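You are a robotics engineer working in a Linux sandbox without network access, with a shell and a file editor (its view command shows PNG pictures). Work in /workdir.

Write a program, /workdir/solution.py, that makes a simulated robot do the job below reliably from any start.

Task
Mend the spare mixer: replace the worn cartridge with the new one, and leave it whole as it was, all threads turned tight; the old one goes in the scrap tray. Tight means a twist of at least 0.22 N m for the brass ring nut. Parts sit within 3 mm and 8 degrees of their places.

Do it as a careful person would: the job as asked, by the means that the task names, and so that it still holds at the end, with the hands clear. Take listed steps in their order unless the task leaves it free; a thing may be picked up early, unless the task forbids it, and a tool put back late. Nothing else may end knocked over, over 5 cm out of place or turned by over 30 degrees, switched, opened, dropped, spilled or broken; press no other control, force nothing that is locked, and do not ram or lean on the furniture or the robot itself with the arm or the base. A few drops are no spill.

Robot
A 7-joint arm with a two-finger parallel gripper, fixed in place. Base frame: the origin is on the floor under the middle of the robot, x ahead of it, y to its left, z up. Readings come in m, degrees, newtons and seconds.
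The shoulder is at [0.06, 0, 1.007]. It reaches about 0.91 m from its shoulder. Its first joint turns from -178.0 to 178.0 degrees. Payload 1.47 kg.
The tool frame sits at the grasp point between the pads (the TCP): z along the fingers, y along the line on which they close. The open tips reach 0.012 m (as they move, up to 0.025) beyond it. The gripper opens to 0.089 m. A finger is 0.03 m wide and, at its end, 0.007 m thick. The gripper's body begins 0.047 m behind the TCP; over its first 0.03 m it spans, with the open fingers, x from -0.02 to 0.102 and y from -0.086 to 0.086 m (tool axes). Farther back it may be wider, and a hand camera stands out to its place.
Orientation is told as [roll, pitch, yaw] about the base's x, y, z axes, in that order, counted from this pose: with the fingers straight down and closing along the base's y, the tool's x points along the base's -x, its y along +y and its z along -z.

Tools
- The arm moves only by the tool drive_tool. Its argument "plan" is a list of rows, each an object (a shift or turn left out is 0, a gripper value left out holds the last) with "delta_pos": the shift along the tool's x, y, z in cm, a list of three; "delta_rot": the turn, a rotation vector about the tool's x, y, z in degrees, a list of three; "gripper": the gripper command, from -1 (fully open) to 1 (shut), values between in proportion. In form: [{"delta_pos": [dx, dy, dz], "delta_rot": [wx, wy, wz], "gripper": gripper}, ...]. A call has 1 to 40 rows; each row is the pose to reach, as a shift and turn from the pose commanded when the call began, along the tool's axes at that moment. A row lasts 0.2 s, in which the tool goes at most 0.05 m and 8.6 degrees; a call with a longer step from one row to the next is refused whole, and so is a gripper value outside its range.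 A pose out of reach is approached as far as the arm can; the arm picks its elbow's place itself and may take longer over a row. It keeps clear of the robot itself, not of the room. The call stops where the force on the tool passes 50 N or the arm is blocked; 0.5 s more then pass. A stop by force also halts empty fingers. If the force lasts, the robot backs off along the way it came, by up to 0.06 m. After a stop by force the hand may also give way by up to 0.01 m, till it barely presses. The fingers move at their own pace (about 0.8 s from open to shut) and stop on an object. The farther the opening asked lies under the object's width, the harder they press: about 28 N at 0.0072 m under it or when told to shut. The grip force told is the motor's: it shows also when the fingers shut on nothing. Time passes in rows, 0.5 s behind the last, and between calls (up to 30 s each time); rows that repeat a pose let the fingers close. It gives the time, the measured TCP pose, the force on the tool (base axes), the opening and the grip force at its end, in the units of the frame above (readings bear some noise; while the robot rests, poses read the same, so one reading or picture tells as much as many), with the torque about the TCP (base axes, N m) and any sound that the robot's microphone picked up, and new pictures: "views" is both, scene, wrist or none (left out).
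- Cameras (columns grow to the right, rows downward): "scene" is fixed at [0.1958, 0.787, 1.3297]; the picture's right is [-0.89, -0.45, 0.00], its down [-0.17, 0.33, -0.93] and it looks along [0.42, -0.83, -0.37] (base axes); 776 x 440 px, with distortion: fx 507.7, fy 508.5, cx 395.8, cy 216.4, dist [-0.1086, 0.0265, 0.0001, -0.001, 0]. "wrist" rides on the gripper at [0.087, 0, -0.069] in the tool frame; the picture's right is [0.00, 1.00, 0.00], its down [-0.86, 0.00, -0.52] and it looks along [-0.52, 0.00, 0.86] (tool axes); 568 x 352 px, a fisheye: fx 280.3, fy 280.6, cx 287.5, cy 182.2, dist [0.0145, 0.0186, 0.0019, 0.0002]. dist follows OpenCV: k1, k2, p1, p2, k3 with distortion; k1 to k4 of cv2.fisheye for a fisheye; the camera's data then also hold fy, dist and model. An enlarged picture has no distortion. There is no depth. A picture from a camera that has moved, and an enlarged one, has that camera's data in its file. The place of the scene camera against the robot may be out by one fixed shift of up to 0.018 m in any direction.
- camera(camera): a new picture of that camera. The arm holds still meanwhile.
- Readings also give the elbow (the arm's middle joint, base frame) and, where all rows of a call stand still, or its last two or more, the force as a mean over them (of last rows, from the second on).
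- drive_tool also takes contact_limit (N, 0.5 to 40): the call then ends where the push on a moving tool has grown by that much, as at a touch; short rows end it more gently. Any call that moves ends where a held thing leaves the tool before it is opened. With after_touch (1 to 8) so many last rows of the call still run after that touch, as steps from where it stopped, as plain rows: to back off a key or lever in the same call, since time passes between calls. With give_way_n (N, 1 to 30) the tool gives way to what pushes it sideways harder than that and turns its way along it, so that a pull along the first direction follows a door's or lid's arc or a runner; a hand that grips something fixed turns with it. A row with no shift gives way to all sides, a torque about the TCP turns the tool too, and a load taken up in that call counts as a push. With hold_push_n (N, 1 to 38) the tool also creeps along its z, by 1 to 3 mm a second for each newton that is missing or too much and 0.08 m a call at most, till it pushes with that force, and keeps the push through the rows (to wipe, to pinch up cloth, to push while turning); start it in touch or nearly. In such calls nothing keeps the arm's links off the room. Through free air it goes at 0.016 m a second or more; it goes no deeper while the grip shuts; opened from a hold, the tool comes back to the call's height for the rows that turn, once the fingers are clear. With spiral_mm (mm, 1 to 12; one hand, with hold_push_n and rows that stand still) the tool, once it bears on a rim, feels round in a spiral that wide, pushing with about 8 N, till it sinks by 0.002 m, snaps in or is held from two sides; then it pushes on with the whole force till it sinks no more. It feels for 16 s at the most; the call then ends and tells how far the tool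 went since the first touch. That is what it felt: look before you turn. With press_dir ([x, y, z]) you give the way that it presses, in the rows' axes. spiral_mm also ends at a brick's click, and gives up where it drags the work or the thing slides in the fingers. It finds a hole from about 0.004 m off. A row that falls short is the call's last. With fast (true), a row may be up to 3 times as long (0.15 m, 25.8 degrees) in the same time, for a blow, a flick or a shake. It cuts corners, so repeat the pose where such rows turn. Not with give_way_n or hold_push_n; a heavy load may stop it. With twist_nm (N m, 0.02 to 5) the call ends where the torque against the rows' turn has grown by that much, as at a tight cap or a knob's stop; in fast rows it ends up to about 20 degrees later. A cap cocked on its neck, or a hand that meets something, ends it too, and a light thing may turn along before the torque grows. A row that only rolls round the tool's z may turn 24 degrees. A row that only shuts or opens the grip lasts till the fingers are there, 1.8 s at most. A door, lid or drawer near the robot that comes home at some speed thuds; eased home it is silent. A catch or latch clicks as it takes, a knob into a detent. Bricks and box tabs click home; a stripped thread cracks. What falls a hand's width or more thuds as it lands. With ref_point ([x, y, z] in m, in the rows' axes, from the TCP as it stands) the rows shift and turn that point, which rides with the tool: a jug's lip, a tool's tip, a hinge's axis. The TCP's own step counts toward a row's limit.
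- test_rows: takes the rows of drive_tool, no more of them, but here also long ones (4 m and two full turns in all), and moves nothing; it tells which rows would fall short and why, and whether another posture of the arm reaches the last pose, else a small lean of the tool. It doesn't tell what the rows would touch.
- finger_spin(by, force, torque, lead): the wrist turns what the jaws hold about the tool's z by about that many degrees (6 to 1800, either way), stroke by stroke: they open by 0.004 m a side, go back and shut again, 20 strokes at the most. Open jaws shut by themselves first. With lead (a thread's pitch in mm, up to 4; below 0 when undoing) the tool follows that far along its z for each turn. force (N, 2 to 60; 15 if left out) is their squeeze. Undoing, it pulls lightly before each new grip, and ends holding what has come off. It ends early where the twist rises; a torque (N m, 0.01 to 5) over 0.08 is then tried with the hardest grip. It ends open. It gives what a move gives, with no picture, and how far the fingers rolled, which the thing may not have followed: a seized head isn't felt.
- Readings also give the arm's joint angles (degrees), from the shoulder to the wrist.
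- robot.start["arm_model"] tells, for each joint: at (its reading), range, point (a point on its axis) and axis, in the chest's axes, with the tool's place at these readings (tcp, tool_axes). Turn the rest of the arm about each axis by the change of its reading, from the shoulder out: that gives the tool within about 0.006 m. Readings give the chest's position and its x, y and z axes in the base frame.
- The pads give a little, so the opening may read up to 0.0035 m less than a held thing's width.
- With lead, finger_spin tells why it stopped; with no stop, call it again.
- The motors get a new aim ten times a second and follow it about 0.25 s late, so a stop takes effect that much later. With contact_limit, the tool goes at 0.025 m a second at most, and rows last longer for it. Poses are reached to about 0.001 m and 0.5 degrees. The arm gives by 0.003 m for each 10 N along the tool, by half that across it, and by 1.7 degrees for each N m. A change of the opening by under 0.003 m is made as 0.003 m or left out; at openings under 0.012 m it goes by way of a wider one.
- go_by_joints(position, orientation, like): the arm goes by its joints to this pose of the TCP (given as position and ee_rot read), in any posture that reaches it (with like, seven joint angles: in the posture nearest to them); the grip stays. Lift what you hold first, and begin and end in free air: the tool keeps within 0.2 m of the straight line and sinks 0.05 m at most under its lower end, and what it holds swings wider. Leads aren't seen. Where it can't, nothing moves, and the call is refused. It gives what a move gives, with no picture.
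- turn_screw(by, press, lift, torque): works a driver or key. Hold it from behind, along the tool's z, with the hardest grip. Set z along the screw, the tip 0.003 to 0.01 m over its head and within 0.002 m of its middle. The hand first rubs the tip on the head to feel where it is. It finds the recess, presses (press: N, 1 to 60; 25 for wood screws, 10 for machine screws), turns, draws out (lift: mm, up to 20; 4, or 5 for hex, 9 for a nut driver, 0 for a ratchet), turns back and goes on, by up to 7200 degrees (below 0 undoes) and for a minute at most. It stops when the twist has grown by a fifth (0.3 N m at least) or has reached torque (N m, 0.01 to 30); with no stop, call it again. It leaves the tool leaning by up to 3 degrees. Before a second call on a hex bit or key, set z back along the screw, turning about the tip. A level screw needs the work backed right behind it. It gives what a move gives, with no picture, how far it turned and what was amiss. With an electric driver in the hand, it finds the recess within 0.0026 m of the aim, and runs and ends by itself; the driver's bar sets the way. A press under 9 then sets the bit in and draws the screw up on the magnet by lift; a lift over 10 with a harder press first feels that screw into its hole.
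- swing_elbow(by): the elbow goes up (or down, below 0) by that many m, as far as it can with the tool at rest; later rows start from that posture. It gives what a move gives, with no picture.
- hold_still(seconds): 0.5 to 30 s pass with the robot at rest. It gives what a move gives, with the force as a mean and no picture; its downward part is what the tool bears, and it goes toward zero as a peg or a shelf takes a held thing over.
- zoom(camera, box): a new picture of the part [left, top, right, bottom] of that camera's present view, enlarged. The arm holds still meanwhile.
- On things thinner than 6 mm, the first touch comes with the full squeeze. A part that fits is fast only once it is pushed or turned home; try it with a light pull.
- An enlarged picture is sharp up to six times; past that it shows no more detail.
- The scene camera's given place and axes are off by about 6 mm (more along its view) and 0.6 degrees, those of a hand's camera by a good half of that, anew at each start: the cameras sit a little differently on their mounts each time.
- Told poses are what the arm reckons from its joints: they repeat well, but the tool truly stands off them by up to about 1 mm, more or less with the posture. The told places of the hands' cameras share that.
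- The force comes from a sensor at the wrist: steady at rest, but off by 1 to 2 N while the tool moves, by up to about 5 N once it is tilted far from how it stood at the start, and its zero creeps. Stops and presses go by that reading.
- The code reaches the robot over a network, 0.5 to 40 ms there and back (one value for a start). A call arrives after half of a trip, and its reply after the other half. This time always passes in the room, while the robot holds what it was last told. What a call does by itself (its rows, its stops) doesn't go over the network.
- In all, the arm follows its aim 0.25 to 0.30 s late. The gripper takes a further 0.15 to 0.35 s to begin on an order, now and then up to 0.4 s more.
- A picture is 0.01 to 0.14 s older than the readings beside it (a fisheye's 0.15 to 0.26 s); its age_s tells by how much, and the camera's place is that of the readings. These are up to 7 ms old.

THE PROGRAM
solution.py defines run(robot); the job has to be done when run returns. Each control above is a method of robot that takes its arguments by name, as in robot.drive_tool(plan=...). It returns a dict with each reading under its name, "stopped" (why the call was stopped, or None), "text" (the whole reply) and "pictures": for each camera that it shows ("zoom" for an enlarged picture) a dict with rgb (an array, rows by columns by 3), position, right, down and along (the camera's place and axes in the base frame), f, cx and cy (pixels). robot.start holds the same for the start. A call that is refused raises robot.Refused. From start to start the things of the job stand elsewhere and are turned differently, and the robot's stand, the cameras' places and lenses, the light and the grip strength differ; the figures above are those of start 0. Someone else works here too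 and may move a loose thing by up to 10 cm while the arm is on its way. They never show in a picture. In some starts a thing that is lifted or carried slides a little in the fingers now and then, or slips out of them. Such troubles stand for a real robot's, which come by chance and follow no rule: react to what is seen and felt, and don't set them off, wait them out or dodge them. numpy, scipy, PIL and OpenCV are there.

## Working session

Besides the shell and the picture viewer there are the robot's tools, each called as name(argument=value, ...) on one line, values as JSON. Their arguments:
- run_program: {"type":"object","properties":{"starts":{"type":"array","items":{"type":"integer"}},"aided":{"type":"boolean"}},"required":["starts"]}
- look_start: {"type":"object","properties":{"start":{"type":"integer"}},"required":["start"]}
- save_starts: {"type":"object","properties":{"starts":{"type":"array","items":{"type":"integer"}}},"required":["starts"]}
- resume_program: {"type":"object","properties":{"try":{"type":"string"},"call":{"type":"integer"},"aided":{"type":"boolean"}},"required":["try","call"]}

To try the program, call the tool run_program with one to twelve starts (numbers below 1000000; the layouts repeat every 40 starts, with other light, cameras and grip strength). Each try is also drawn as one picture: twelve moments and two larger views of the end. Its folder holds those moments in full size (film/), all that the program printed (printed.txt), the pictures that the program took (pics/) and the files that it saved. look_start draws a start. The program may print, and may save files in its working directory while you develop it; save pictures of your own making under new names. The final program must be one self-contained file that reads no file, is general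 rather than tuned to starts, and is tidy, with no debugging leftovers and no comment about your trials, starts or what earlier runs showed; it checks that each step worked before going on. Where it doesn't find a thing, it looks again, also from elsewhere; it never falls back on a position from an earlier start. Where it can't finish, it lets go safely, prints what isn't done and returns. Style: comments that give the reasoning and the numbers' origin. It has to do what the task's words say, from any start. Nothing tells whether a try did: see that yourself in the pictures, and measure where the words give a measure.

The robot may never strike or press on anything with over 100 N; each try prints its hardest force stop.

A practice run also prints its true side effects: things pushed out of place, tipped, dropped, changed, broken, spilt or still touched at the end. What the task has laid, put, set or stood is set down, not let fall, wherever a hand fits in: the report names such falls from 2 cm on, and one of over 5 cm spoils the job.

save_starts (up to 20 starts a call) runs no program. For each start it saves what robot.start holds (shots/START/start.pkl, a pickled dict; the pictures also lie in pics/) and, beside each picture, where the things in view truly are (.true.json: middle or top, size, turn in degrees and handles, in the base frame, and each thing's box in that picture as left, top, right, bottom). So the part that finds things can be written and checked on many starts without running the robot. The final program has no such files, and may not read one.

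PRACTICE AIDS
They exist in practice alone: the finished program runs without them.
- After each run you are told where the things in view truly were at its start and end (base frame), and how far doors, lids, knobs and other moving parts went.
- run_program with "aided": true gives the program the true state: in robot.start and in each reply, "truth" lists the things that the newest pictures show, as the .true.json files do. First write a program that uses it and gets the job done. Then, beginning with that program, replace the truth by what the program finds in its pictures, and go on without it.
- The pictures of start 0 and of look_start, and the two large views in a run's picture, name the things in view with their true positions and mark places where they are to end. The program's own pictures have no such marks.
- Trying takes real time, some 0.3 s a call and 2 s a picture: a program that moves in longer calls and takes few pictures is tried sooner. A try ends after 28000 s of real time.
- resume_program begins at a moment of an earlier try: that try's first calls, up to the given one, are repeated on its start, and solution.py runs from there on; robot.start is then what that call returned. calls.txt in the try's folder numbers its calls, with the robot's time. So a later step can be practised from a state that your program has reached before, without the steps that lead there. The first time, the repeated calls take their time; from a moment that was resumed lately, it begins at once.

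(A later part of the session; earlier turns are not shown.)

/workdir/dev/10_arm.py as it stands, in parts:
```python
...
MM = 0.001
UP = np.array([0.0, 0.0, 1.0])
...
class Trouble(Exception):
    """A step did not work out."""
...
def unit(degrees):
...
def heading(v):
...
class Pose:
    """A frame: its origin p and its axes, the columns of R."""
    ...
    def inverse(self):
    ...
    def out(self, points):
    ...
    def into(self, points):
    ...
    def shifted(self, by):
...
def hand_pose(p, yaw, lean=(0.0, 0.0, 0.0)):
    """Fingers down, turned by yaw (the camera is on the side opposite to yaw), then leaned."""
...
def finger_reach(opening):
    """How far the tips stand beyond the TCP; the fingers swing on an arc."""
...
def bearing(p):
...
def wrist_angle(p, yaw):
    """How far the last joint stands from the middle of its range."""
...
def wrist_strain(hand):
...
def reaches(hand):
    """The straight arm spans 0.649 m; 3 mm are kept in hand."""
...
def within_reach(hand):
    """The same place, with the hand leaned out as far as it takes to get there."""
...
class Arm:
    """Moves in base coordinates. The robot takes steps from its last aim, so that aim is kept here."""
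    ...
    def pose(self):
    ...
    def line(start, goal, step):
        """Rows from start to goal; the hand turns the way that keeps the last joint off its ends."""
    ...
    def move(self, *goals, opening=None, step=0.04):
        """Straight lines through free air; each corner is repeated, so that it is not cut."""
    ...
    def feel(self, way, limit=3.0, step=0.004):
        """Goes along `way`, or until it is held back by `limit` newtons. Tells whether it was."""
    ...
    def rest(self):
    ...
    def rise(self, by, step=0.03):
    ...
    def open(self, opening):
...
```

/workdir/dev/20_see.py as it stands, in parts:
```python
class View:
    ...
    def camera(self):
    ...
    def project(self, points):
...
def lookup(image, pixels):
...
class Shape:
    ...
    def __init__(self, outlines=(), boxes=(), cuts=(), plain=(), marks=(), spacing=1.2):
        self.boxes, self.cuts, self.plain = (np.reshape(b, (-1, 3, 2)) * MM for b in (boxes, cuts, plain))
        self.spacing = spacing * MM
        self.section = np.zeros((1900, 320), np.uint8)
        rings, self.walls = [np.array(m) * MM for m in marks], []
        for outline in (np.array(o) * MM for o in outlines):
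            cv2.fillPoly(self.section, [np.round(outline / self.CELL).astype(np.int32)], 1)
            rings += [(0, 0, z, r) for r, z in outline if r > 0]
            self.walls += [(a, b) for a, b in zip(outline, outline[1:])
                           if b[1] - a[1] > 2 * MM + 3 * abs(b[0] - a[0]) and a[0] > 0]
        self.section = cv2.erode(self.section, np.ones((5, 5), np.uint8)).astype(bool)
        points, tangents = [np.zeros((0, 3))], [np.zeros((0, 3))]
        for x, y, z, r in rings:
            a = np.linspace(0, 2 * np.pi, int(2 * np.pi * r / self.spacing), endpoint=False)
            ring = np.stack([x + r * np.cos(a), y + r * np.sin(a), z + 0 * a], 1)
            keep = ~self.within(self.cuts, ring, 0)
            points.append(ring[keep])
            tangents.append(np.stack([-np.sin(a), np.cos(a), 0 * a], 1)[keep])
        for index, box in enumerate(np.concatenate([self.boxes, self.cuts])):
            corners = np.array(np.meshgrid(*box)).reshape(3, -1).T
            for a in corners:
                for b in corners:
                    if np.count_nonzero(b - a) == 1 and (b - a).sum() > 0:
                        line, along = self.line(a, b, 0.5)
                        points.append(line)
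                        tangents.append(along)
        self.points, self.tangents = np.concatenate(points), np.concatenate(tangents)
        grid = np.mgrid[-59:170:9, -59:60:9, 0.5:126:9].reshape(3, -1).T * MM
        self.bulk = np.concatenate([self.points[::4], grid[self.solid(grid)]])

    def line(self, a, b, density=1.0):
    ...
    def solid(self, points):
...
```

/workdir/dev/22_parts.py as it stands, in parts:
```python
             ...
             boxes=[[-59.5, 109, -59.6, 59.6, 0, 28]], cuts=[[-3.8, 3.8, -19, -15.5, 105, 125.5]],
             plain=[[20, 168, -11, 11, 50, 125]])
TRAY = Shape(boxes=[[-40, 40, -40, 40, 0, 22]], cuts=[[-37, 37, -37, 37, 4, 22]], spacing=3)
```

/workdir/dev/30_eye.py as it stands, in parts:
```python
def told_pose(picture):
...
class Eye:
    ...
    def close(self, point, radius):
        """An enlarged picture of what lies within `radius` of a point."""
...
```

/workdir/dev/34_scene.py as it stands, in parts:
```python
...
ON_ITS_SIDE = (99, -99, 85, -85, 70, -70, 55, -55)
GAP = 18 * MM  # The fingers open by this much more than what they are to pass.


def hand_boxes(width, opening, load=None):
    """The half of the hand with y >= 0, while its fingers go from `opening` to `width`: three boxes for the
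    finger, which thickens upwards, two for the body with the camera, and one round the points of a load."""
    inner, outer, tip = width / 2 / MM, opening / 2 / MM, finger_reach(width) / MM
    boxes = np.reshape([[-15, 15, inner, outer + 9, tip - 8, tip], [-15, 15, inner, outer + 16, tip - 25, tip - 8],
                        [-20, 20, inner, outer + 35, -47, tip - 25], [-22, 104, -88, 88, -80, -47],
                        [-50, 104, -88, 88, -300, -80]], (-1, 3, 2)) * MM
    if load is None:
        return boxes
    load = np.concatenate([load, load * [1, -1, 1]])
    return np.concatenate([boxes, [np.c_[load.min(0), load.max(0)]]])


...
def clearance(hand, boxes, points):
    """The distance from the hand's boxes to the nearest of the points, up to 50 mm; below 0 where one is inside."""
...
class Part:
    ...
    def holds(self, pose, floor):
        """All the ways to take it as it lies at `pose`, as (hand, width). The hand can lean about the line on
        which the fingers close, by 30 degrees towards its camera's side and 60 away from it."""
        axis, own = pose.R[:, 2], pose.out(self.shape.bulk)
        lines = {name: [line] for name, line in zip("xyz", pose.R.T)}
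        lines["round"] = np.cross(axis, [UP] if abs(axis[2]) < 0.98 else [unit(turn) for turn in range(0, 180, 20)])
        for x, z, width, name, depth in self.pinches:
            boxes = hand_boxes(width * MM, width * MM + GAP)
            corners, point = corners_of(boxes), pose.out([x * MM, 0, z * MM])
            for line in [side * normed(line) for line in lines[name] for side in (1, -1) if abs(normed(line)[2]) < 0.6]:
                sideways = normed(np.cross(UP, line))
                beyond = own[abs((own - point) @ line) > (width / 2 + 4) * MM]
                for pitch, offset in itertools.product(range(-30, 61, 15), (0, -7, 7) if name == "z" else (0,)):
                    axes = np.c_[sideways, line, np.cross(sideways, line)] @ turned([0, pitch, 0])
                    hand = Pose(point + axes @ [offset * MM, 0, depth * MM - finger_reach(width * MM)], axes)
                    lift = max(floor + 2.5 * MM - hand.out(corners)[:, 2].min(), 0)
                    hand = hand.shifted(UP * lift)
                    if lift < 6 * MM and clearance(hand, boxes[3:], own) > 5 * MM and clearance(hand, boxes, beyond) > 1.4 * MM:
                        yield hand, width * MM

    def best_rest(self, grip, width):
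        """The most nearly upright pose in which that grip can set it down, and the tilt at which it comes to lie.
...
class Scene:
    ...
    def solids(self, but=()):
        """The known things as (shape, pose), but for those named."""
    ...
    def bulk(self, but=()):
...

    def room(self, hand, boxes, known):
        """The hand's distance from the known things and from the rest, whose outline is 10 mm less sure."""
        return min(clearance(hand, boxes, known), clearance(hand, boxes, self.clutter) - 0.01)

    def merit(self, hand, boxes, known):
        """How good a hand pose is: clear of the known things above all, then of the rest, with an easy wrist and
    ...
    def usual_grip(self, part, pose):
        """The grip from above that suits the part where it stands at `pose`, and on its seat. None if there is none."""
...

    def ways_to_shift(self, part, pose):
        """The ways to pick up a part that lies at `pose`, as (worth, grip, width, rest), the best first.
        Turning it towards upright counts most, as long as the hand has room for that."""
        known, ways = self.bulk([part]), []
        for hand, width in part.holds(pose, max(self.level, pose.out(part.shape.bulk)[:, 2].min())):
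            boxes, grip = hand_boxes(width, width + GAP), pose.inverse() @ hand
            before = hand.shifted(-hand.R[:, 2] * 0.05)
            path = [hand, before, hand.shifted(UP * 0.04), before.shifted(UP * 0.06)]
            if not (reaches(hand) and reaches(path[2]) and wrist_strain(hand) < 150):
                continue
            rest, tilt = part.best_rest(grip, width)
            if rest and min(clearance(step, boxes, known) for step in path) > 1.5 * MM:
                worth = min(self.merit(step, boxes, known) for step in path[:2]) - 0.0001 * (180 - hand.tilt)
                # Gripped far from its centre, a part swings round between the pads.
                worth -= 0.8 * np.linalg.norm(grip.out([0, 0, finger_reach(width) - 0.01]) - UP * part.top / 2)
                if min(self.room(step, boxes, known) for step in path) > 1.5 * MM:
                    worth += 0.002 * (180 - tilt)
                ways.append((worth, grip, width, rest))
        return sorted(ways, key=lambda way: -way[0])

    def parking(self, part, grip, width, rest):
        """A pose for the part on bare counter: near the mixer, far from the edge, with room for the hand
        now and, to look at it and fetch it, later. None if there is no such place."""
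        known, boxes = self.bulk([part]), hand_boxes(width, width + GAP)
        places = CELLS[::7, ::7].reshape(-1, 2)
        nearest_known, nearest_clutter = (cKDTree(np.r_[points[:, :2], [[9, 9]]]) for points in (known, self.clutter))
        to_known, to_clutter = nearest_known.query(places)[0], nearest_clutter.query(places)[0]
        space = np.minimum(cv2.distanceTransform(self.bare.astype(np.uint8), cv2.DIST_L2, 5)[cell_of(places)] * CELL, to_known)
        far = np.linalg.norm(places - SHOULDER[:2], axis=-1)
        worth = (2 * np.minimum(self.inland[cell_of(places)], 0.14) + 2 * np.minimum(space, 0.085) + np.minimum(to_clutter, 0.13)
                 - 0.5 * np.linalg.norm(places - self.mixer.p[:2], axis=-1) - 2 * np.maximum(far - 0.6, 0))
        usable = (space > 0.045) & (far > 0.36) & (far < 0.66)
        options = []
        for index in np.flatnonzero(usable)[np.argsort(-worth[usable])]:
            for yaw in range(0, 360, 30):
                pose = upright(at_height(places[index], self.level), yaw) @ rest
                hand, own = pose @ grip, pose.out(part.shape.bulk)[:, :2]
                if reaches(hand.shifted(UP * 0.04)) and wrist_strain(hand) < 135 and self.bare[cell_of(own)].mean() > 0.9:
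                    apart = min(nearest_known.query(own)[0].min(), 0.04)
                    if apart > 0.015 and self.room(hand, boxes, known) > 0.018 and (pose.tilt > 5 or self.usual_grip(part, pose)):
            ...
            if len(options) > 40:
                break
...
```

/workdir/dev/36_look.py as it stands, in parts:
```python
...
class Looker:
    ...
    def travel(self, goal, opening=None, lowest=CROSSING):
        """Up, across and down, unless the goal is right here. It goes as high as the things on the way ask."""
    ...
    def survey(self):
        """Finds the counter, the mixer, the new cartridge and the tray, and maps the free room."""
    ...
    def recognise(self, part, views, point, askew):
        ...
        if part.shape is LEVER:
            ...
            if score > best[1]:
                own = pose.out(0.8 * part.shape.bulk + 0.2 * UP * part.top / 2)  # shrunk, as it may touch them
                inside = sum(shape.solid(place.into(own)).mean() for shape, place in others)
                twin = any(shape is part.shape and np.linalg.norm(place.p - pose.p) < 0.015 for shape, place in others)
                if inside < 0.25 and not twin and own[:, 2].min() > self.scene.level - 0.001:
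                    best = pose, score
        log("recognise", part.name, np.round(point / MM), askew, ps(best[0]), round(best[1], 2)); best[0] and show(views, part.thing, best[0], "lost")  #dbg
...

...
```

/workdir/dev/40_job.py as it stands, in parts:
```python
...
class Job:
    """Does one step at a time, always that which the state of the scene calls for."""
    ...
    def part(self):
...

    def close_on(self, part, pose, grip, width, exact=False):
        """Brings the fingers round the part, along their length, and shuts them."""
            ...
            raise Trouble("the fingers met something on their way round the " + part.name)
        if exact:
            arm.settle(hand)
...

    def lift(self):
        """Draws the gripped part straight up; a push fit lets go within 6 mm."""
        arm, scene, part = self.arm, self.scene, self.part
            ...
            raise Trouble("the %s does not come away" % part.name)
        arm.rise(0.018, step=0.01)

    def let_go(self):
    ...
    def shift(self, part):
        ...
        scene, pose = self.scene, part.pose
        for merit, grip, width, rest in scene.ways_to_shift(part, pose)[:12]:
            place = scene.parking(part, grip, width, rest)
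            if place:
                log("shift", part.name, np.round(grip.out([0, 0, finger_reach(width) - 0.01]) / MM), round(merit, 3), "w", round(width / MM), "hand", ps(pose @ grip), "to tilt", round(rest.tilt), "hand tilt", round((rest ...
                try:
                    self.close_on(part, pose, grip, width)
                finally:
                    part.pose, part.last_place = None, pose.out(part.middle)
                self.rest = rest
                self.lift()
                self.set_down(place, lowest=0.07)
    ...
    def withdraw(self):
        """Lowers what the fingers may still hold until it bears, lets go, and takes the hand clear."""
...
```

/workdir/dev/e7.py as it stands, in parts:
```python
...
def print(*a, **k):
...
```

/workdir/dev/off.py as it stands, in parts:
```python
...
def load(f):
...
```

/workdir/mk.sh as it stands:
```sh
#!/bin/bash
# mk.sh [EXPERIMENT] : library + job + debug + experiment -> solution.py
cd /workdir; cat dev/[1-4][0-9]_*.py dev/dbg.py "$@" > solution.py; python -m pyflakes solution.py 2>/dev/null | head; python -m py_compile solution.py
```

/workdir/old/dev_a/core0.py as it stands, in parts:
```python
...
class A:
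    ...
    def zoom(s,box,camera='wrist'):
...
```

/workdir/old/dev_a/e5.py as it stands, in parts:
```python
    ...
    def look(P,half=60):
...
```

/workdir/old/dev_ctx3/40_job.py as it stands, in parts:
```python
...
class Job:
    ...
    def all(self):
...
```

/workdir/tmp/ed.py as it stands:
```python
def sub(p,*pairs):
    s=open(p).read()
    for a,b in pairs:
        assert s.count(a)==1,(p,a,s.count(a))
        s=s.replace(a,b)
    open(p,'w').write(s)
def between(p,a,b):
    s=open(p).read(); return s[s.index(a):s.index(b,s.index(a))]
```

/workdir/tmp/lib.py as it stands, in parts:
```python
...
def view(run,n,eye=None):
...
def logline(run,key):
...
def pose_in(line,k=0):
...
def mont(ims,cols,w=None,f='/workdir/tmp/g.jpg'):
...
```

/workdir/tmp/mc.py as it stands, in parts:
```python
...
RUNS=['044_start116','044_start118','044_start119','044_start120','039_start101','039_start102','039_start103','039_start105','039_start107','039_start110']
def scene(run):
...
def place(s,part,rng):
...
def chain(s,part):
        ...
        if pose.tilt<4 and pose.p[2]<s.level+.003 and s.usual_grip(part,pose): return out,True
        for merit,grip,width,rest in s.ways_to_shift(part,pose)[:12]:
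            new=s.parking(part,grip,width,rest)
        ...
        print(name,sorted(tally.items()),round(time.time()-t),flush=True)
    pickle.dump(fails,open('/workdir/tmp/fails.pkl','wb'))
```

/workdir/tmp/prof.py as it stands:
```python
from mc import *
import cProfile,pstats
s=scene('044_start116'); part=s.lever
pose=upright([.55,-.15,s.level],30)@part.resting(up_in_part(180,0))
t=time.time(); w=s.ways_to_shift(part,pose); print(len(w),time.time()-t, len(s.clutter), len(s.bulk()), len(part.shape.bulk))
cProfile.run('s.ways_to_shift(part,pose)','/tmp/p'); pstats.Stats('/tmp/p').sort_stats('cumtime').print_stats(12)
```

```bash
cd /workdir && cat > dev/e8.py <<'E'


def run(robot):
    arm = Arm(robot)
    pic = robot.start["pictures"]["scene"]
    cam, along = np.array(pic["position"]), np.array(pic["along"])
    p = np.array([0.42, 0.25, cam[2] - 0.1])
    k = 0
    for by in (0, 90):
        yaw = heading(p - cam) + by
        if abs(wrist_angle(p, yaw)) > 150: yaw += 180
        for opening in (0.089, 0.06, 0.0)[:3 if by == 0 else 1]:
            arm.move(hand_pose(p, yaw), opening=opening); arm.rest(); arm.rest()
            v = told_pose(pic).into(p + UP * 0.1); c = v[:2] / v[2] * pic["f"] + [pic["cx"], pic["cy"]]
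            h = 0.17 / v[2] * pic["f"]
            z = robot.zoom(camera="scene", box=[int(c[0] - h), int(max(c[1] - h, 0)), int(c[0] + h), int(c[1] + h)])["pictures"]["zoom"]
            pickle.dump((z, arm.pose.p, arm.pose.R, arm.opening), open("h%d.pkl" % k, "wb")); k += 1
E
./mk.sh dev/e8.py
```

```text
(no output)
```

run_program(starts=[0])

```text
start 0: the program ran to its end; ended at 18 s after 16 calls; force stops 0; side effects: none; picture: runs/047_start0/film.png
truly, at the start (base frame, m): spare mixer middle [0.628, 0.064, 0.928], turned -145.0 degrees; new cartridge middle [0.543, 0.258, 0.897], turned 66.0 degrees; chrome dome middle [0.672, 0.095, 0.994], turned -145.0 degrees; mixer lever middle [0.644, 0.076, 1.032], turned -145.0 degrees; mixer scrap top [0.639, 0.318, 0.869], turned -32.0 degrees
truly, at the end (base frame, m): spare mixer middle [0.628, 0.064, 0.928], turned -145.0 degrees; new cartridge middle [0.543, 0.258, 0.897], turned 66.0 degrees; chrome dome middle [0.672, 0.095, 0.994], turned -145.0 degrees; mixer lever middle [0.644, 0.076, 1.032], turned -145.0 degrees; mixer scrap top [0.639, 0.318, 0.869], turned -32.0 degrees; scrap tray middle [0.639, 0.318, 0.876], turned -32.0 degrees
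```

```bash
cd /workdir/tmp && cat > t_hand.py <<'E'
from lib import *
ims=[]
for k in range(4):
    z,p,R,o=pickle.load(open('/workdir/runs/047_start0/h%d.pkl'%k,'rb')); hand=Pose(p,R); cam=told_pose(z)
    # resample onto the hand's mid-plane, 2.5 px per mm
    u,v=np.meshgrid(np.arange(-130,130,.4),np.arange(-240,50,.4))
    pts=np.stack([0*u,u,v] if k<3 else [u,0*u,v],-1)*MM
    c=cam.into(hand.out(pts)); px=(c[...,:2]/c[...,2:]*z['f']+[z['cx'],z['cy']]).astype(np.float32)
    im=cv2.remap(np.asarray(z['rgb'])[:,:,::-1].copy(),px,None,cv2.INTER_LINEAR)
    for a in range(-120,130,20): cv2.line(im,(int((a+130)*2.5),0),(int((a+130)*2.5),725),(0,255,0) if a else (0,0,255),1); cv2.putText(im,str(a),(int((a+130)*2.5)-10,720),0,.4,(0,0,255))
    for a in range(-240,50,20): cv2.line(im,(0,int((a+240)*2.5)),(650,int((a+240)*2.5)),(0,255,0) if a else (0,0,255),1); cv2.putText(im,str(a),(0,int((a+240)*2.5)),0,.4,(0,0,255))
    ims.append(im); print(o,hand.into(cam.p))
mont(ims,2)
E
python t_hand.py
```

```text
0.0889 [ 0.58 -0.   -0.1 ]
0.0601 [ 0.58 -0.   -0.1 ]
0.0 [ 0.58 -0.   -0.1 ]
0.0889 [ 0.   -0.58 -0.1 ]
```

View /workdir/tmp/g.jpg

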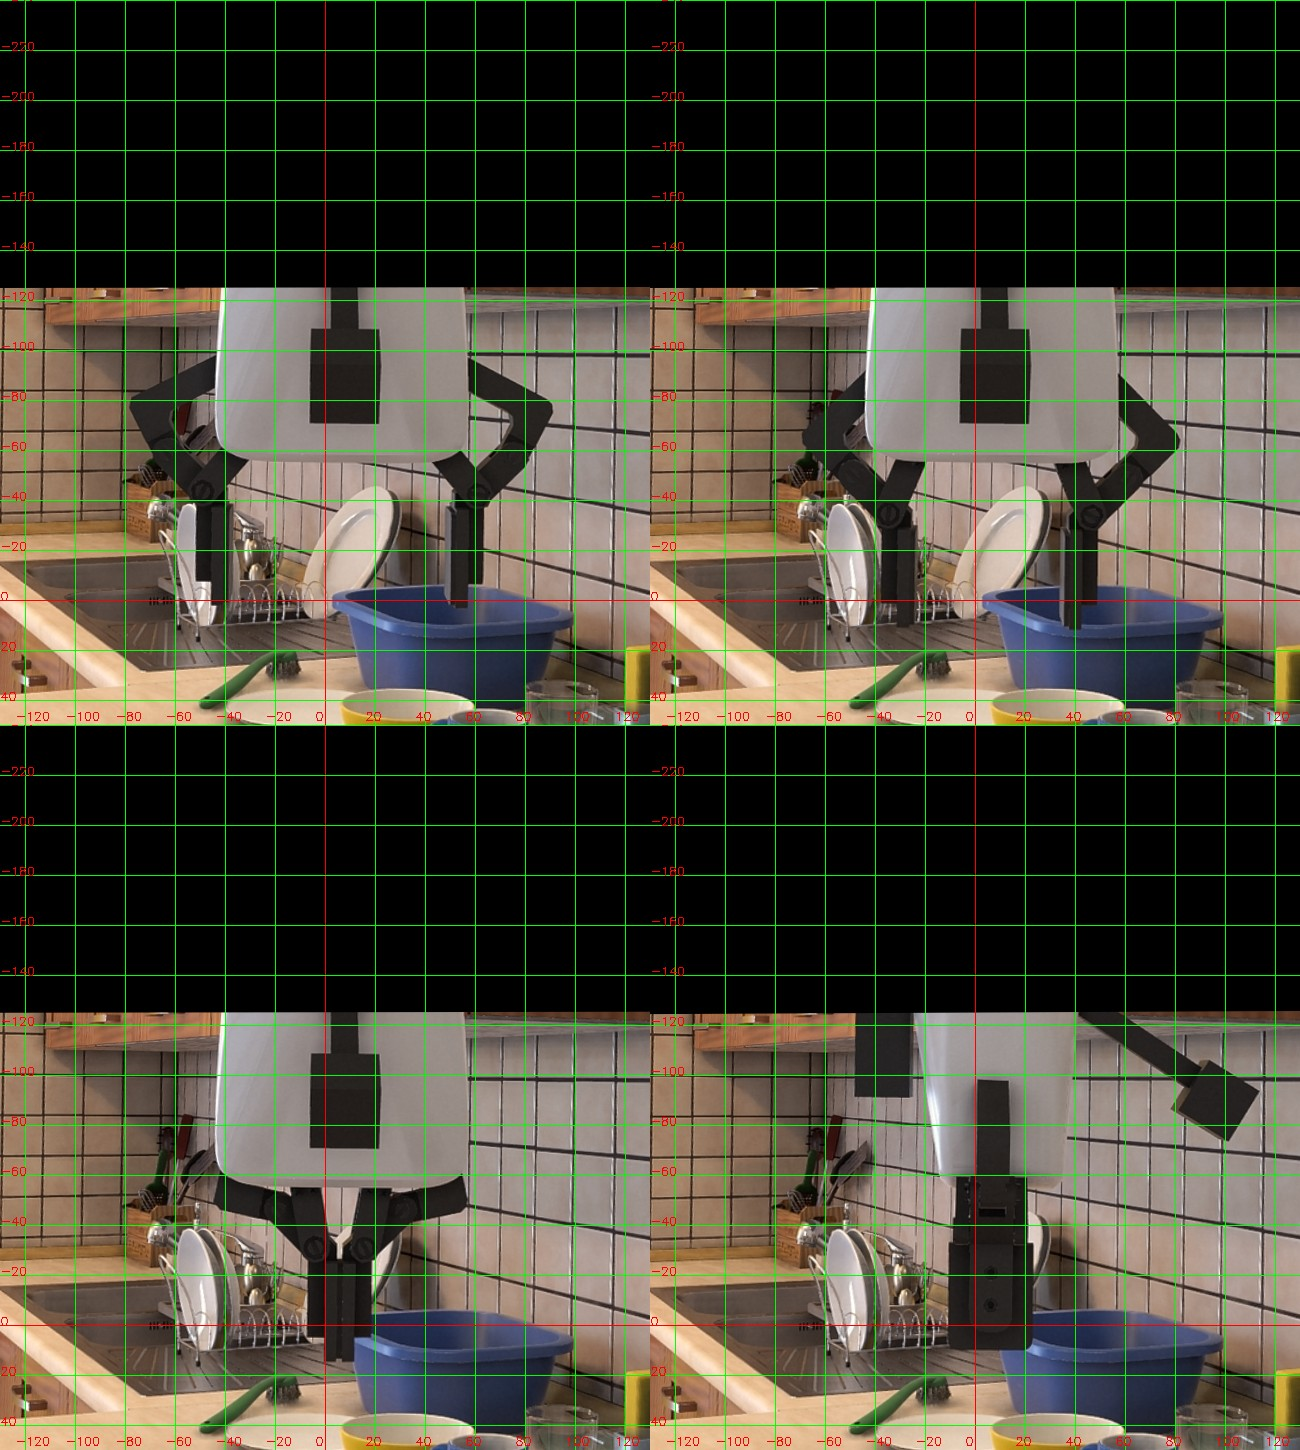

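```bash
cd /workdir && cat > tmp/e.py <<'E'
from ed import *
J,SC,L='dev/40_job.py','dev/34_scene.py','dev/36_look.py'
sub(SC,(between(SC,'def hand_boxes','    if load is None'),'''def hand_boxes(width, opening, load=None):
    """The half of the hand with y >= 0, while its fingers go from `opening` to `width`: four boxes for the finger
    and its links, which spread upwards, two for the body, one for the camera, and one round the points of a load."""
    inner, outer, tip = width / 2 / MM, opening / 2 / MM, finger_reach(width) / MM
    boxes = np.reshape([[-15, 15, inner, outer + 9, tip - 10, tip], [-15, 15, inner, outer + 15, tip - 36, tip - 10],
                        [-15, 15, inner, outer + 32, tip - 55, tip - 36], [-15, 15, inner, min(outer + 51, 88), -90, tip - 55],
                        [-23, 32, -53, 53, -78, -47], [-57, 50, -58, 58, -300, -78], [30, 107, -16, 16, -130, -57]],
                       (-1, 3, 2)) * MM
'''),
('clearance(hand, boxes[3:], own)','clearance(hand, boxes[4:], own)'),
)
E
PYTHONPATH=tmp python tmp/e.py; ./mk.sh; cd tmp;  (timeout 570 python mc.py 4 lever > mc1.txt &  timeout 570 python mc.py 4 new nut dome > mc2.txt; wait); cat mc1.txt mc2.txt
```

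```text
116 lever 180 local [42. 32. 41.] FAIL []
116 lever 90 local [178.   5.  21.] FAIL []
118 lever 90 local [ 65. -91.  21.] FAIL []
118 lever 90 local [-84. -20.  21.] FAIL []
119 lever 90 local [125.  68.  21.] FAIL []
119 lever 180 local [ 79. 215.  13.] ok ['180/w42/0,0,7', '90/w42/0,0,6', '35/w6/39,0,19']
120 lever 180 local [ 65. -96.  13.] ok ['180/w42/0,0,11', '90/w42/0,0,0', '35/w6/39,0,20']
120 lever 180 local [100. 110.  13.] ok ['180/w42/0,0,5', '90/w42/0,0,1', '35/w6/39,0,20']
120 lever 180 local [-149.  119.   13.] ok ['180/w42/0,0,9', '90/w42/0,0,5', '35/w6/39,0,19']
101 lever 180 local [-19.  93.  13.] ok ['180/w42/0,0,0', '90/w42/0,0,0', '35/w6/40,0,19']
101 lever 180 local [-96.  27.  13.] ok ['180/w42/0,0,12', '90/w42/0,0,1', '35/w6/40,0,19']
102 lever 90 local [143.  63.  21.] FAIL []
103 lever 180 local [103. -89.  13.] ok ['90/w42/0,0,0', '45/w6/45,-3,19', '0/w42/0,0,14']
103 lever 180 local [ -66. -105.   13.] ok ['90/w42/0,0,0', '35/w6/40,2,20', '0/w42/0,0,10']
105 lever 90 local [-2. 94. 21.] FAIL []
107 lever 180 local [164.  81.  13.] ok ['180/w42/0,0,1', '90/w42/0,0,1', '35/w6/39,0,20']
107 lever 180 local [ 84. 138.  13.] ok ['180/w42/0,0,6', '90/w42/0,0,0', '35/w6/39,0,20']
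110 lever 180 local [-179.   37.   13.] ok ['180/w42/0,0,12', '90/w42/0,0,1', '35/w6/39,0,20']
lever [((0, True, 0), 2), ((0, True, 1), 3), ((90, False, 0), 6), ((90, True, 1), 6), ((90, True, 2), 3), ((180, False, 0), 1), ((180, True, 2), 8), ((180, True, 3), 11)] 269
105 new 90 local [-5. 86. 15.] FAIL []
new [((0, True, 0), 9), ((0, True, 1), 9), ((90, False, 0), 1), ((90, True, 1), 9), ((90, True, 2), 12)] 94
118 nut 180 local [84. 84. 15.] ok ['180/w46/0,0,15', '90/w46/0,0,12', '0/w46/0,0,22']
119 nut 90 local [137.  -5.  23.] FAIL []
101 nut 90 local [40. 47. 51.] FAIL []
101 nut 90 local [-35. -96.  23.] FAIL []
102 nut 180 local [-41. 130.  15.] ok ['180/w46/0,0,15', '90/w46/0,0,13', '0/w46/0,0,22']
102 nut 90 local [ 35. -43.  51.] FAIL []
103 nut 90 local [-63.  96.  23.] FAIL []
110 nut 180 local [-122.   -2.   15.] ok ['180/w46/0,0,15', '90/w46/0,0,13', '0/w46/0,0,22']
110 nut 0 local [140.  32.  15.] FAIL []
nut [((0, False, 0), 1), ((0, True, 0), 3), ((0, True, 1), 3), ((90, False, 0), 5), ((90, True, 1), 4), ((90, True, 2), 14), ((180, True, 2), 7), ((180, True, 3), 3)] 191
118 dome 90 local [44. 92. 27.] FAIL []
dome [((0, True, 0), 6), ((0, True, 1), 3), ((90, False, 0), 1), ((90, True, 1), 4), ((90, True, 2), 10), ((180, True, 2), 16)] 145
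```

```bash
cd /workdir/tmp && cat > mcf.py <<'E'
from mc import *
rng=np.random.default_rng(2); fails=[]; tot=collections.Counter()
for name in ('lever','new','nut','dome'):
    for run in RUNS:
        s=scene(run); part=getattr(s,name)
        for i in range(12):
            pose,l=place(s,part,rng); part.pose=pose; tot[name]+=1
            if not s.ways_to_shift(part,pose) and not (pose.tilt<4 and s.usual_grip(part,pose)): fails.append((run,name,pose.p,pose.R))
pickle.dump(fails,open('fails.pkl','wb')); print(tot,collections.Counter(f[1] for f in fails))
E
cat > mcd.py <<'E'
from mc import *
ims=[]
for run,name,p,R in pickle.load(open('fails.pkl','rb'))[:48]:
    s=scene(run); part=getattr(s,name); part.pose=Pose(p,R); im=np.full((320,400,3),255,np.uint8)
    def dots(P,c):
        for q in s.mixer.into(P)/MM: cv2.circle(im,(int(q[0]+170),int(160-q[1])),1,c(q[2]),-1)
    dots(s.bulk([part]),lambda z:(200,200,200) if z<30 else (80,80,80)); dots(s.clutter,lambda z:(255,0,255)); dots(part.pose.out(part.shape.points),lambda z:(0,0,255))
    cv2.arrowedLine(im,(170,160),tuple((np.array([170,160])+(s.mixer.R.T@-unit(bearing(s.mixer.p)))[:2]*[60,-60]).astype(int).tolist()),(255,0,0),2)
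    cv2.putText(im,'%s %s %d'%(run[-3:],name,part.pose.tilt),(5,20),0,.7,(0,0,0)); cv2.rectangle(im,(0,0),(399,319),0); ims.append(im)
mont(ims,6,300)
E
python mcf.py && python mcd.py
```

```text
Counter({'lever': 120, 'new': 120, 'nut': 120, 'dome': 120}) Counter({'lever': 11, 'nut': 9, 'new': 8, 'dome': 3})
```

View /workdir/tmp/g.jpg

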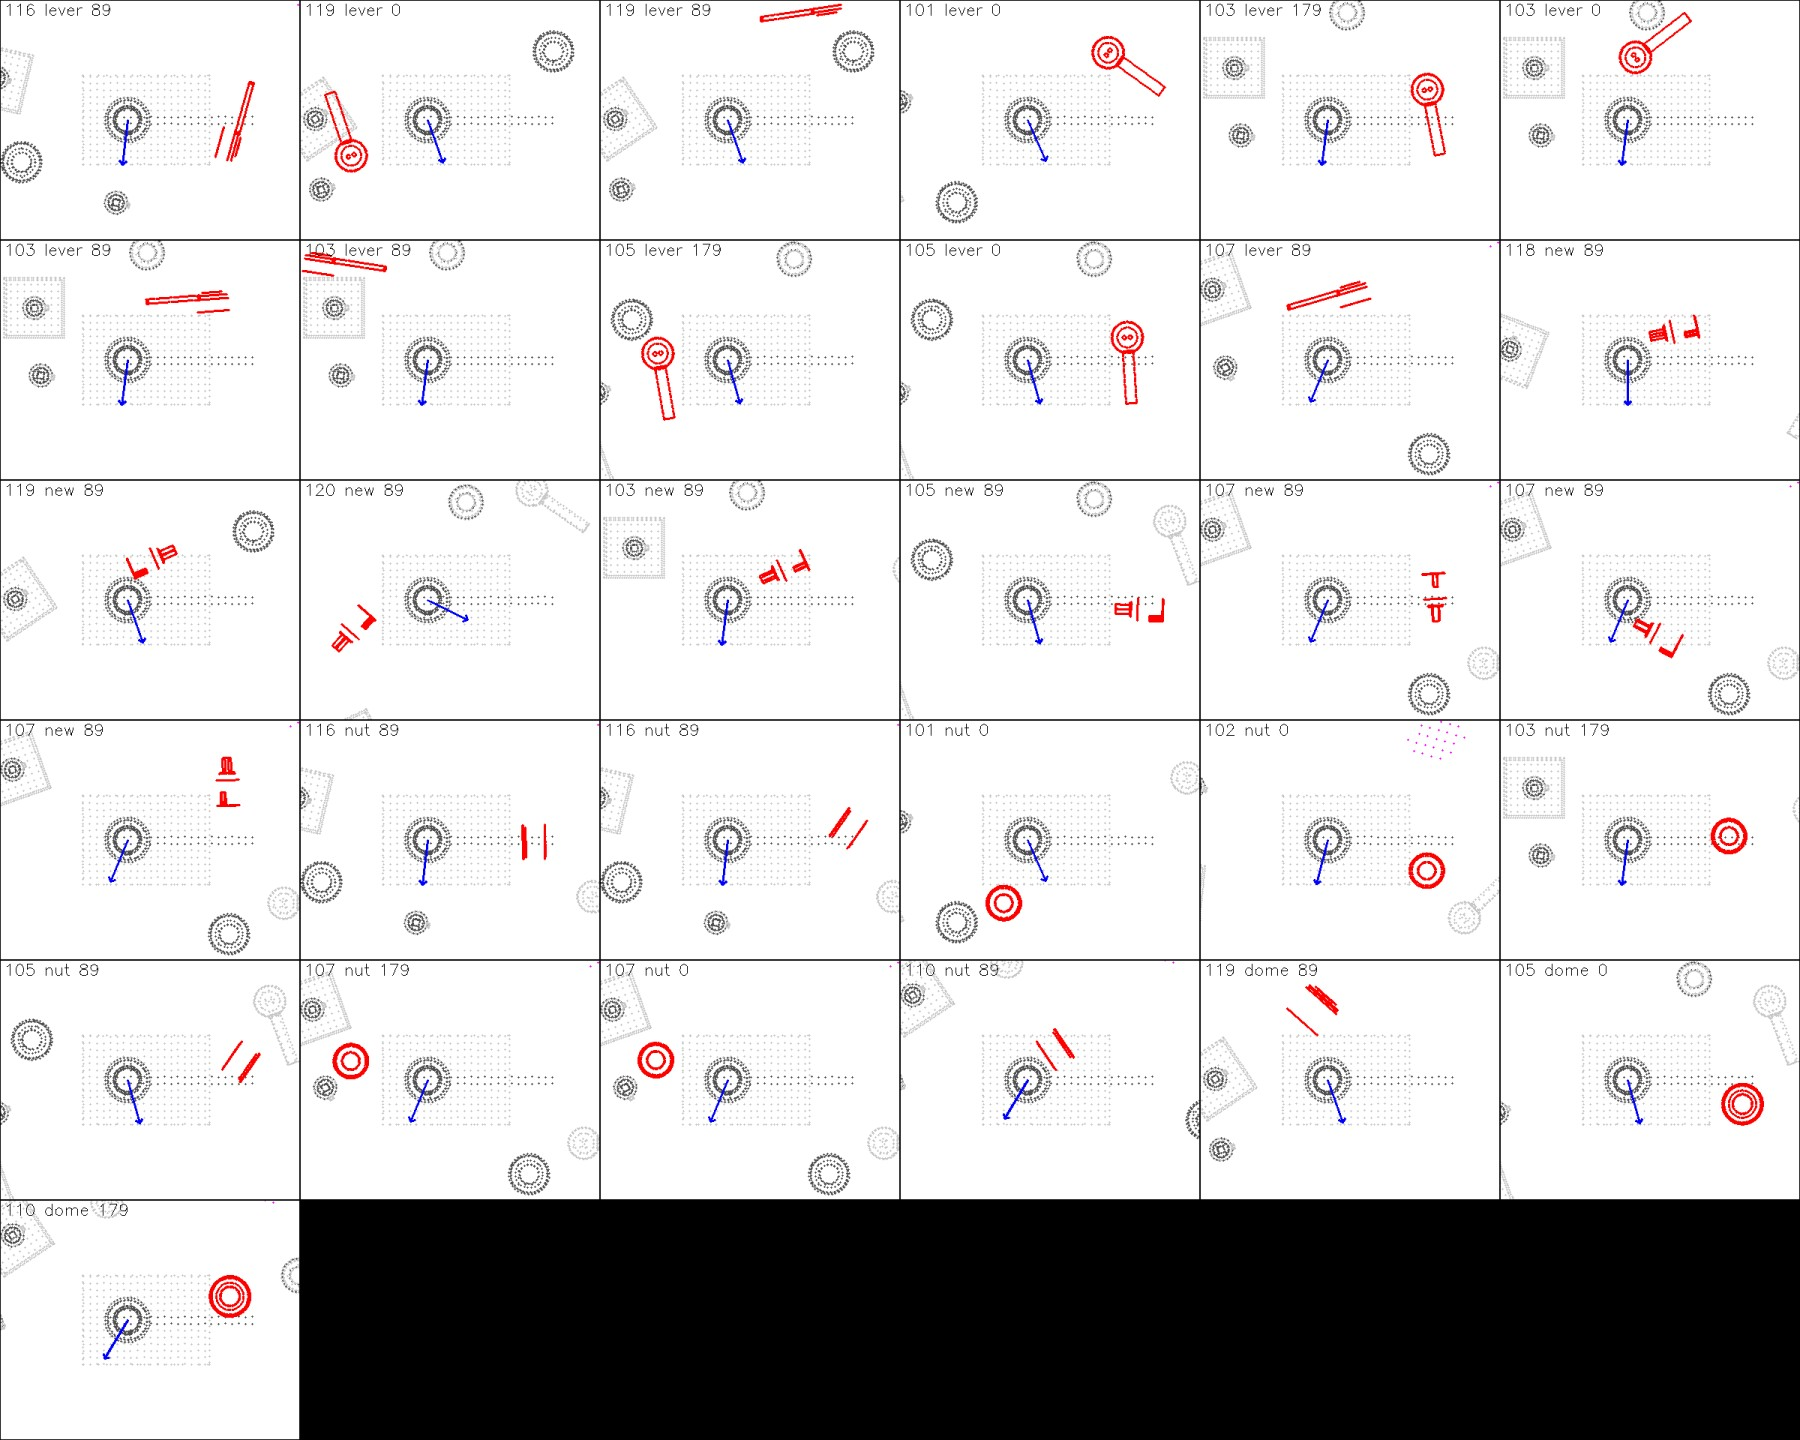

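```bash
cd /workdir && cat > dev/e8.py <<'E'


def run(robot):
    job = Job(robot); job.look.survey(); m = job.scene.mixer; arm = job.arm
    k = 0
    for side in (-1,):
        for x in (0.09,):
            target = m.out([x, 0, 0.08])
            way = -side * m.R[:, 1]
            if way @ unit(bearing(m.p)) < 0: way = -way
            # camera on the near side, looking level at the spout
            hand = hand_pose(target - way * 0.13 + UP * 0.05, heading(way), np.cross(-UP, way) * 35)
            job.look.travel(hand)
            v = job.look.eye.close(target, 0.11)
    job.withdraw()
E
./mk.sh dev/e8.py
```

```text
(no output)
```

run_program(starts=[116,107])

```text
start 116: the program ran to its end; ended at 66 s after 42 calls; force stops 0; side effects: none; picture: runs/048_start116/film.png
truly, at the start (base frame, m): spare mixer middle [0.635, 0.012, 0.928], turned -77.0 degrees; new cartridge middle [0.512, 0.054, 0.897], turned -177.0 degrees; chrome dome middle [0.623, 0.065, 0.994], turned -77.0 degrees; mixer lever middle [0.631, 0.032, 1.032], turned -77.0 degrees; mixer scrap top [0.64, 0.25, 0.869], turned -90.0 degrees
truly, at the end (base frame, m): spare mixer middle [0.635, 0.012, 0.928], turned -77.0 degrees; new cartridge middle [0.512, 0.054, 0.897], turned -177.0 degrees; chrome dome middle [0.623, 0.065, 0.994], turned -77.0 degrees; mixer lever middle [0.631, 0.032, 1.032], turned -77.0 degrees; worn cartridge middle [0.622, 0.064, 1.002], turned -77.0 degrees; mixer scrap top [0.64, 0.25, 0.869], turned -90.0 degrees; water bottle cap middle [0.83, -0.14, 1.075], turned -90.0 degrees; water bottle middle [0.83, -0.14, 0.971], turned -90.0 degrees
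truly, parts that move: kettle switch turns from 0 (shut) to 14 (open) degrees: 0 at the start, 0 to 0 on the way, 0 at the end; kettle lid turns from 0 (shut) to 82 (open) degrees: -0 at the start, -0 to -0 on the way, -0 at the end

start 107: the program ran to its end; ended at 66 s after 40 calls; force stops 0; side effects: none; picture: runs/048_start107/film.png
truly, at the start (base frame, m): spare mixer middle [0.548, 0.318, 0.928], turned -29.0 degrees; new cartridge middle [0.369, 0.407, 0.897], turned -103.0 degrees; chrome dome middle [0.501, 0.344, 0.994], turned -29.0 degrees; mixer lever middle [0.53, 0.328, 1.032], turned -29.0 degrees; mixer scrap top [0.412, 0.504, 0.869], turned -9.0 degrees
truly, at the end (base frame, m): spare mixer middle [0.548, 0.318, 0.928], turned -29.0 degrees; new cartridge middle [0.369, 0.407, 0.897], turned -103.0 degrees; chrome dome middle [0.501, 0.344, 0.994], turned -29.0 degrees; mixer lever middle [0.53, 0.328, 1.032], turned -29.0 degrees; worn cartridge middle [0.5, 0.343, 1.002], turned -29.0 degrees; mixer scrap top [0.412, 0.504, 0.869], turned -9.0 degrees; water bottle cap middle [0.792, 0.382, 1.075], turned -45.0 degrees
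truly, parts that move: kettle switch turns from 0 (shut) to 14 (open) degrees: 0 at the start, 0 to 0 on the way, 0 at the end
```

```bash
cd /workdir && ./mk.sh && cd tmp && cat > t_sp.py <<'E'
from lib import *
ims=[]
for run in ('048_start116','048_start107'):
    m=pose_in(logline(run,'touched')[0]); v=view(run,12)
    u,z=np.meshgrid(np.arange(-40,190,.25),np.arange(150,0,-.25))
    im=lookup(v.rgb[:,:,::-1].copy(),v.project(m.out(np.stack([u,0*u,z],-1)*MM))).astype(np.uint8)
    for a in range(-40,190,20): cv2.line(im,((a+40)*4,0),((a+40)*4,600),(0,255,0),1); cv2.putText(im,str(a),((a+40)*4,595),0,.5,(0,0,255))
    for a in range(0,150,20): cv2.line(im,(0,(150-a)*4),(920,(150-a)*4),(0,255,0),1); cv2.putText(im,str(a),(0,(150-a)*4),0,.5,(0,0,255))
    ims.append(im); print(m.into(v.camera.p))
mont(ims,1)
E
python t_sp.py
```

```text
[ 0.09 -0.24  0.14]
[ 0.09 -0.24  0.14]
```

View /workdir/tmp/g.jpg

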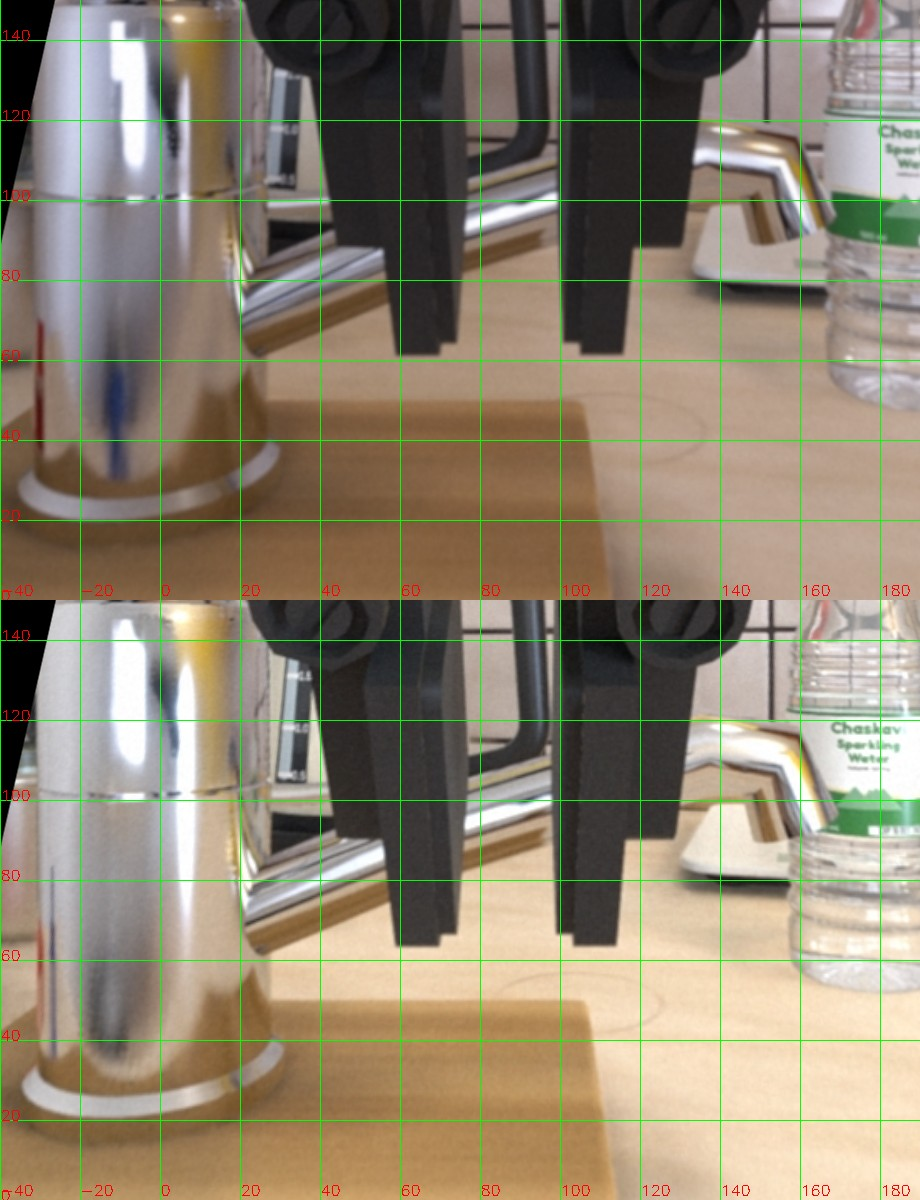

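```bash
cd /workdir && cat > tmp/e.py <<'E'
from ed import *
J,SC,L,SEE,P='dev/40_job.py','dev/34_scene.py','dev/36_look.py','dev/20_see.py','dev/22_parts.py'
sub(P,('plain=[[20, 168, -11, 11, 50, 125]]','plain=[[20, 60, -11, 11, 60, 97], [60, 100, -11, 11, 74, 111], [100, 169, -11, 11, 87, 122]]'))
sub(SEE,('''        self.bulk = np.concatenate([self.points[::4], grid[self.solid(grid)]])
''','''        skin = [[r * unit(a) + UP * z for a in range(0, 360, 20)] for wall in self.walls for r, z in np.linspace(*wall, 7)[1:-1]]
        skin += [list(itertools.product(*np.linspace(*box.T, 5).T)) for box in self.plain]
        self.bulk = np.concatenate([self.points[::4], grid[self.solid(grid)], *skin])
'''))
sub(SC,('''GAP = 18 * MM  # The fingers open by this much more than what they are to pass.
''','''GAP, TIGHT_GAP = 18 * MM, 10 * MM  # The fingers open by this much more than what they are to pass.
'''),
('boxes = hand_boxes(width * MM, width * MM + GAP)','boxes = hand_boxes(width * MM, width * MM + TIGHT_GAP)'),
('''    def room(self''','''    def overlap(self, part, pose):
        """How much of the part would be inside other things; it is shrunk by a fifth, as it may well touch them."""
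        own = pose.out(0.8 * part.shape.bulk + 0.2 * UP * part.top / 2)
        inside = sum(shape.solid(place.into(own)).mean() for shape, place in self.solids([part]))
        return inside + (own[:, 2].min() < self.level - MM)

    def room(self'''),
(between(SC,'    def ways_to_shift','    def parking'),'''    def way_in(self, part, pose, hand, boxes, known):
        """How far back along its fingers the hand has to start, so that from there the way up is free: under the
        spout that is far. Returns that length and the poses on the way, or None. The part comes out the same way."""
        path, back, overlap = [hand], -hand.R[:, 2], self.overlap(part, pose) + 0.01
        for length in (0.03, 0.06, 0.09, 0.12):
            path.append(hand.shifted(back * length))
            if (min(clearance(step.shifted(UP * up), boxes, known) for step in path[-2:] for up in (0, 0.012)) < 1.5 * MM
                    or self.overlap(part, pose.shifted(back * length + UP * 0.012)) > overlap):
                break
            if all(clearance(path[-1].shifted(UP * up), boxes, known) > 1.5 * MM
                   and self.overlap(part, pose.shifted(back * length + UP * up)) < overlap for up in (0.04, 0.07, 0.1)):
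                return length, path
        return None, None

    def ways_to_shift(self, part, pose):
        """The ways to pick up a part that lies at `pose`, as (worth, grip, width, way in, rest), the best first.
        Turning it towards upright counts most, as long as the hand has room for that."""
        known, ways = self.bulk([part]), []
        for hand, width in part.holds(pose, max(self.level, pose.out(part.shape.bulk)[:, 2].min())):
            if not (reaches(hand) and reaches(hand.shifted(UP * 0.03)) and wrist_strain(hand) < 150):
                continue
            boxes, grip = hand_boxes(width, width + TIGHT_GAP), pose.inverse() @ hand
            length, path = self.way_in(part, pose, hand, boxes, known)
            rest, tilt = part.best_rest(grip, width) if length else (None, 180)
            if rest:
                worth = min(self.merit(step, boxes, known) for step in path) - 0.0001 * (180 - hand.tilt) - 0.2 * length
                # Gripped far from its centre, a part swings round between the pads.
                worth -= 0.8 * np.linalg.norm(grip.out([0, 0, finger_reach(width) - 0.01]) - UP * part.top / 2)
                if min(self.room(step, boxes, known) for step in path) > 1.5 * MM:
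                    worth += 0.002 * (180 - tilt)
                ways.append((worth, grip, width, length, rest))
        return sorted(ways, key=lambda way: -way[0])

'''))
sub(L,(between(L,'                own = pose.out(0.8','                    best = pose, score'),
'''                twin = any(shape is part.shape and np.linalg.norm(place.p - pose.p) < 0.015 for shape, place in others)
                if not twin and self.scene.overlap(part, pose) < 0.25:
'''))
sub(J,(between(J,'    def close_on','        if exact:'),'''    def close_on(self, part, pose, grip, width, exact=False, gap=GAP, way_in=0.0):
        """Brings the fingers round the part, along their length, and shuts them."""
        arm, hand = self.arm, pose @ grip
        back = -hand.R[:, 2]
        way = max(finger_reach(width) - grip.into(part.shape.bulk)[:, 2].min(), way_in)
        self.look.travel(within_reach(hand.shifted(back * (way + 0.01))), width + gap)
        arm.move(hand.shifted(back * (way + 0.002)))
        if arm.feel(-back * (way - 0.002), limit=5, step=0.005):
            raise Trouble("the fingers met something on their way round the " + part.name)
'''),
('''    def lift(self):
        """Draws the gripped part straight up; a push fit lets go within 6 mm."""''','''    def lift(self, onward=UP * 0.018):
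        """Draws the gripped part straight up, and then onward; a push fit lets go within 6 mm."""'''),
('        arm.rise(0.018, step=0.01)\n','        arm.move(within_reach(arm.aim.shifted(onward)), step=0.01)\n'),
('for merit, grip, width, rest in scene.ways','for merit, grip, width, way_in, rest in scene.ways'),
('self.close_on(part, pose, grip, width)\n','self.close_on(part, pose, grip, width, gap=TIGHT_GAP, way_in=way_in)\n'),
('''                self.rest = rest
                self.lift()''','''                self.rest = rest
                self.lift(-(pose @ grip).R[:, 2] * way_in)'''),
('"to tilt", round(rest.tilt)','"in", way_in, "to tilt", round(rest.tilt)'))
E
PYTHONPATH=tmp python tmp/e.py; ./mk.sh; cd tmp; sed -i 's/for merit,grip,width,rest in/for merit,grip,width,ln,rest in/' mc.py; rm sc_*.pkl; python prof.py | head -1; python mcf.py && python mcd.py
```

```text
241 1.3083231449127197 3290 4745 339
Counter({'lever': 120, 'new': 120, 'nut': 120, 'dome': 120}) Counter({'lever': 17, 'nut': 12, 'new': 10, 'dome': 2})
```

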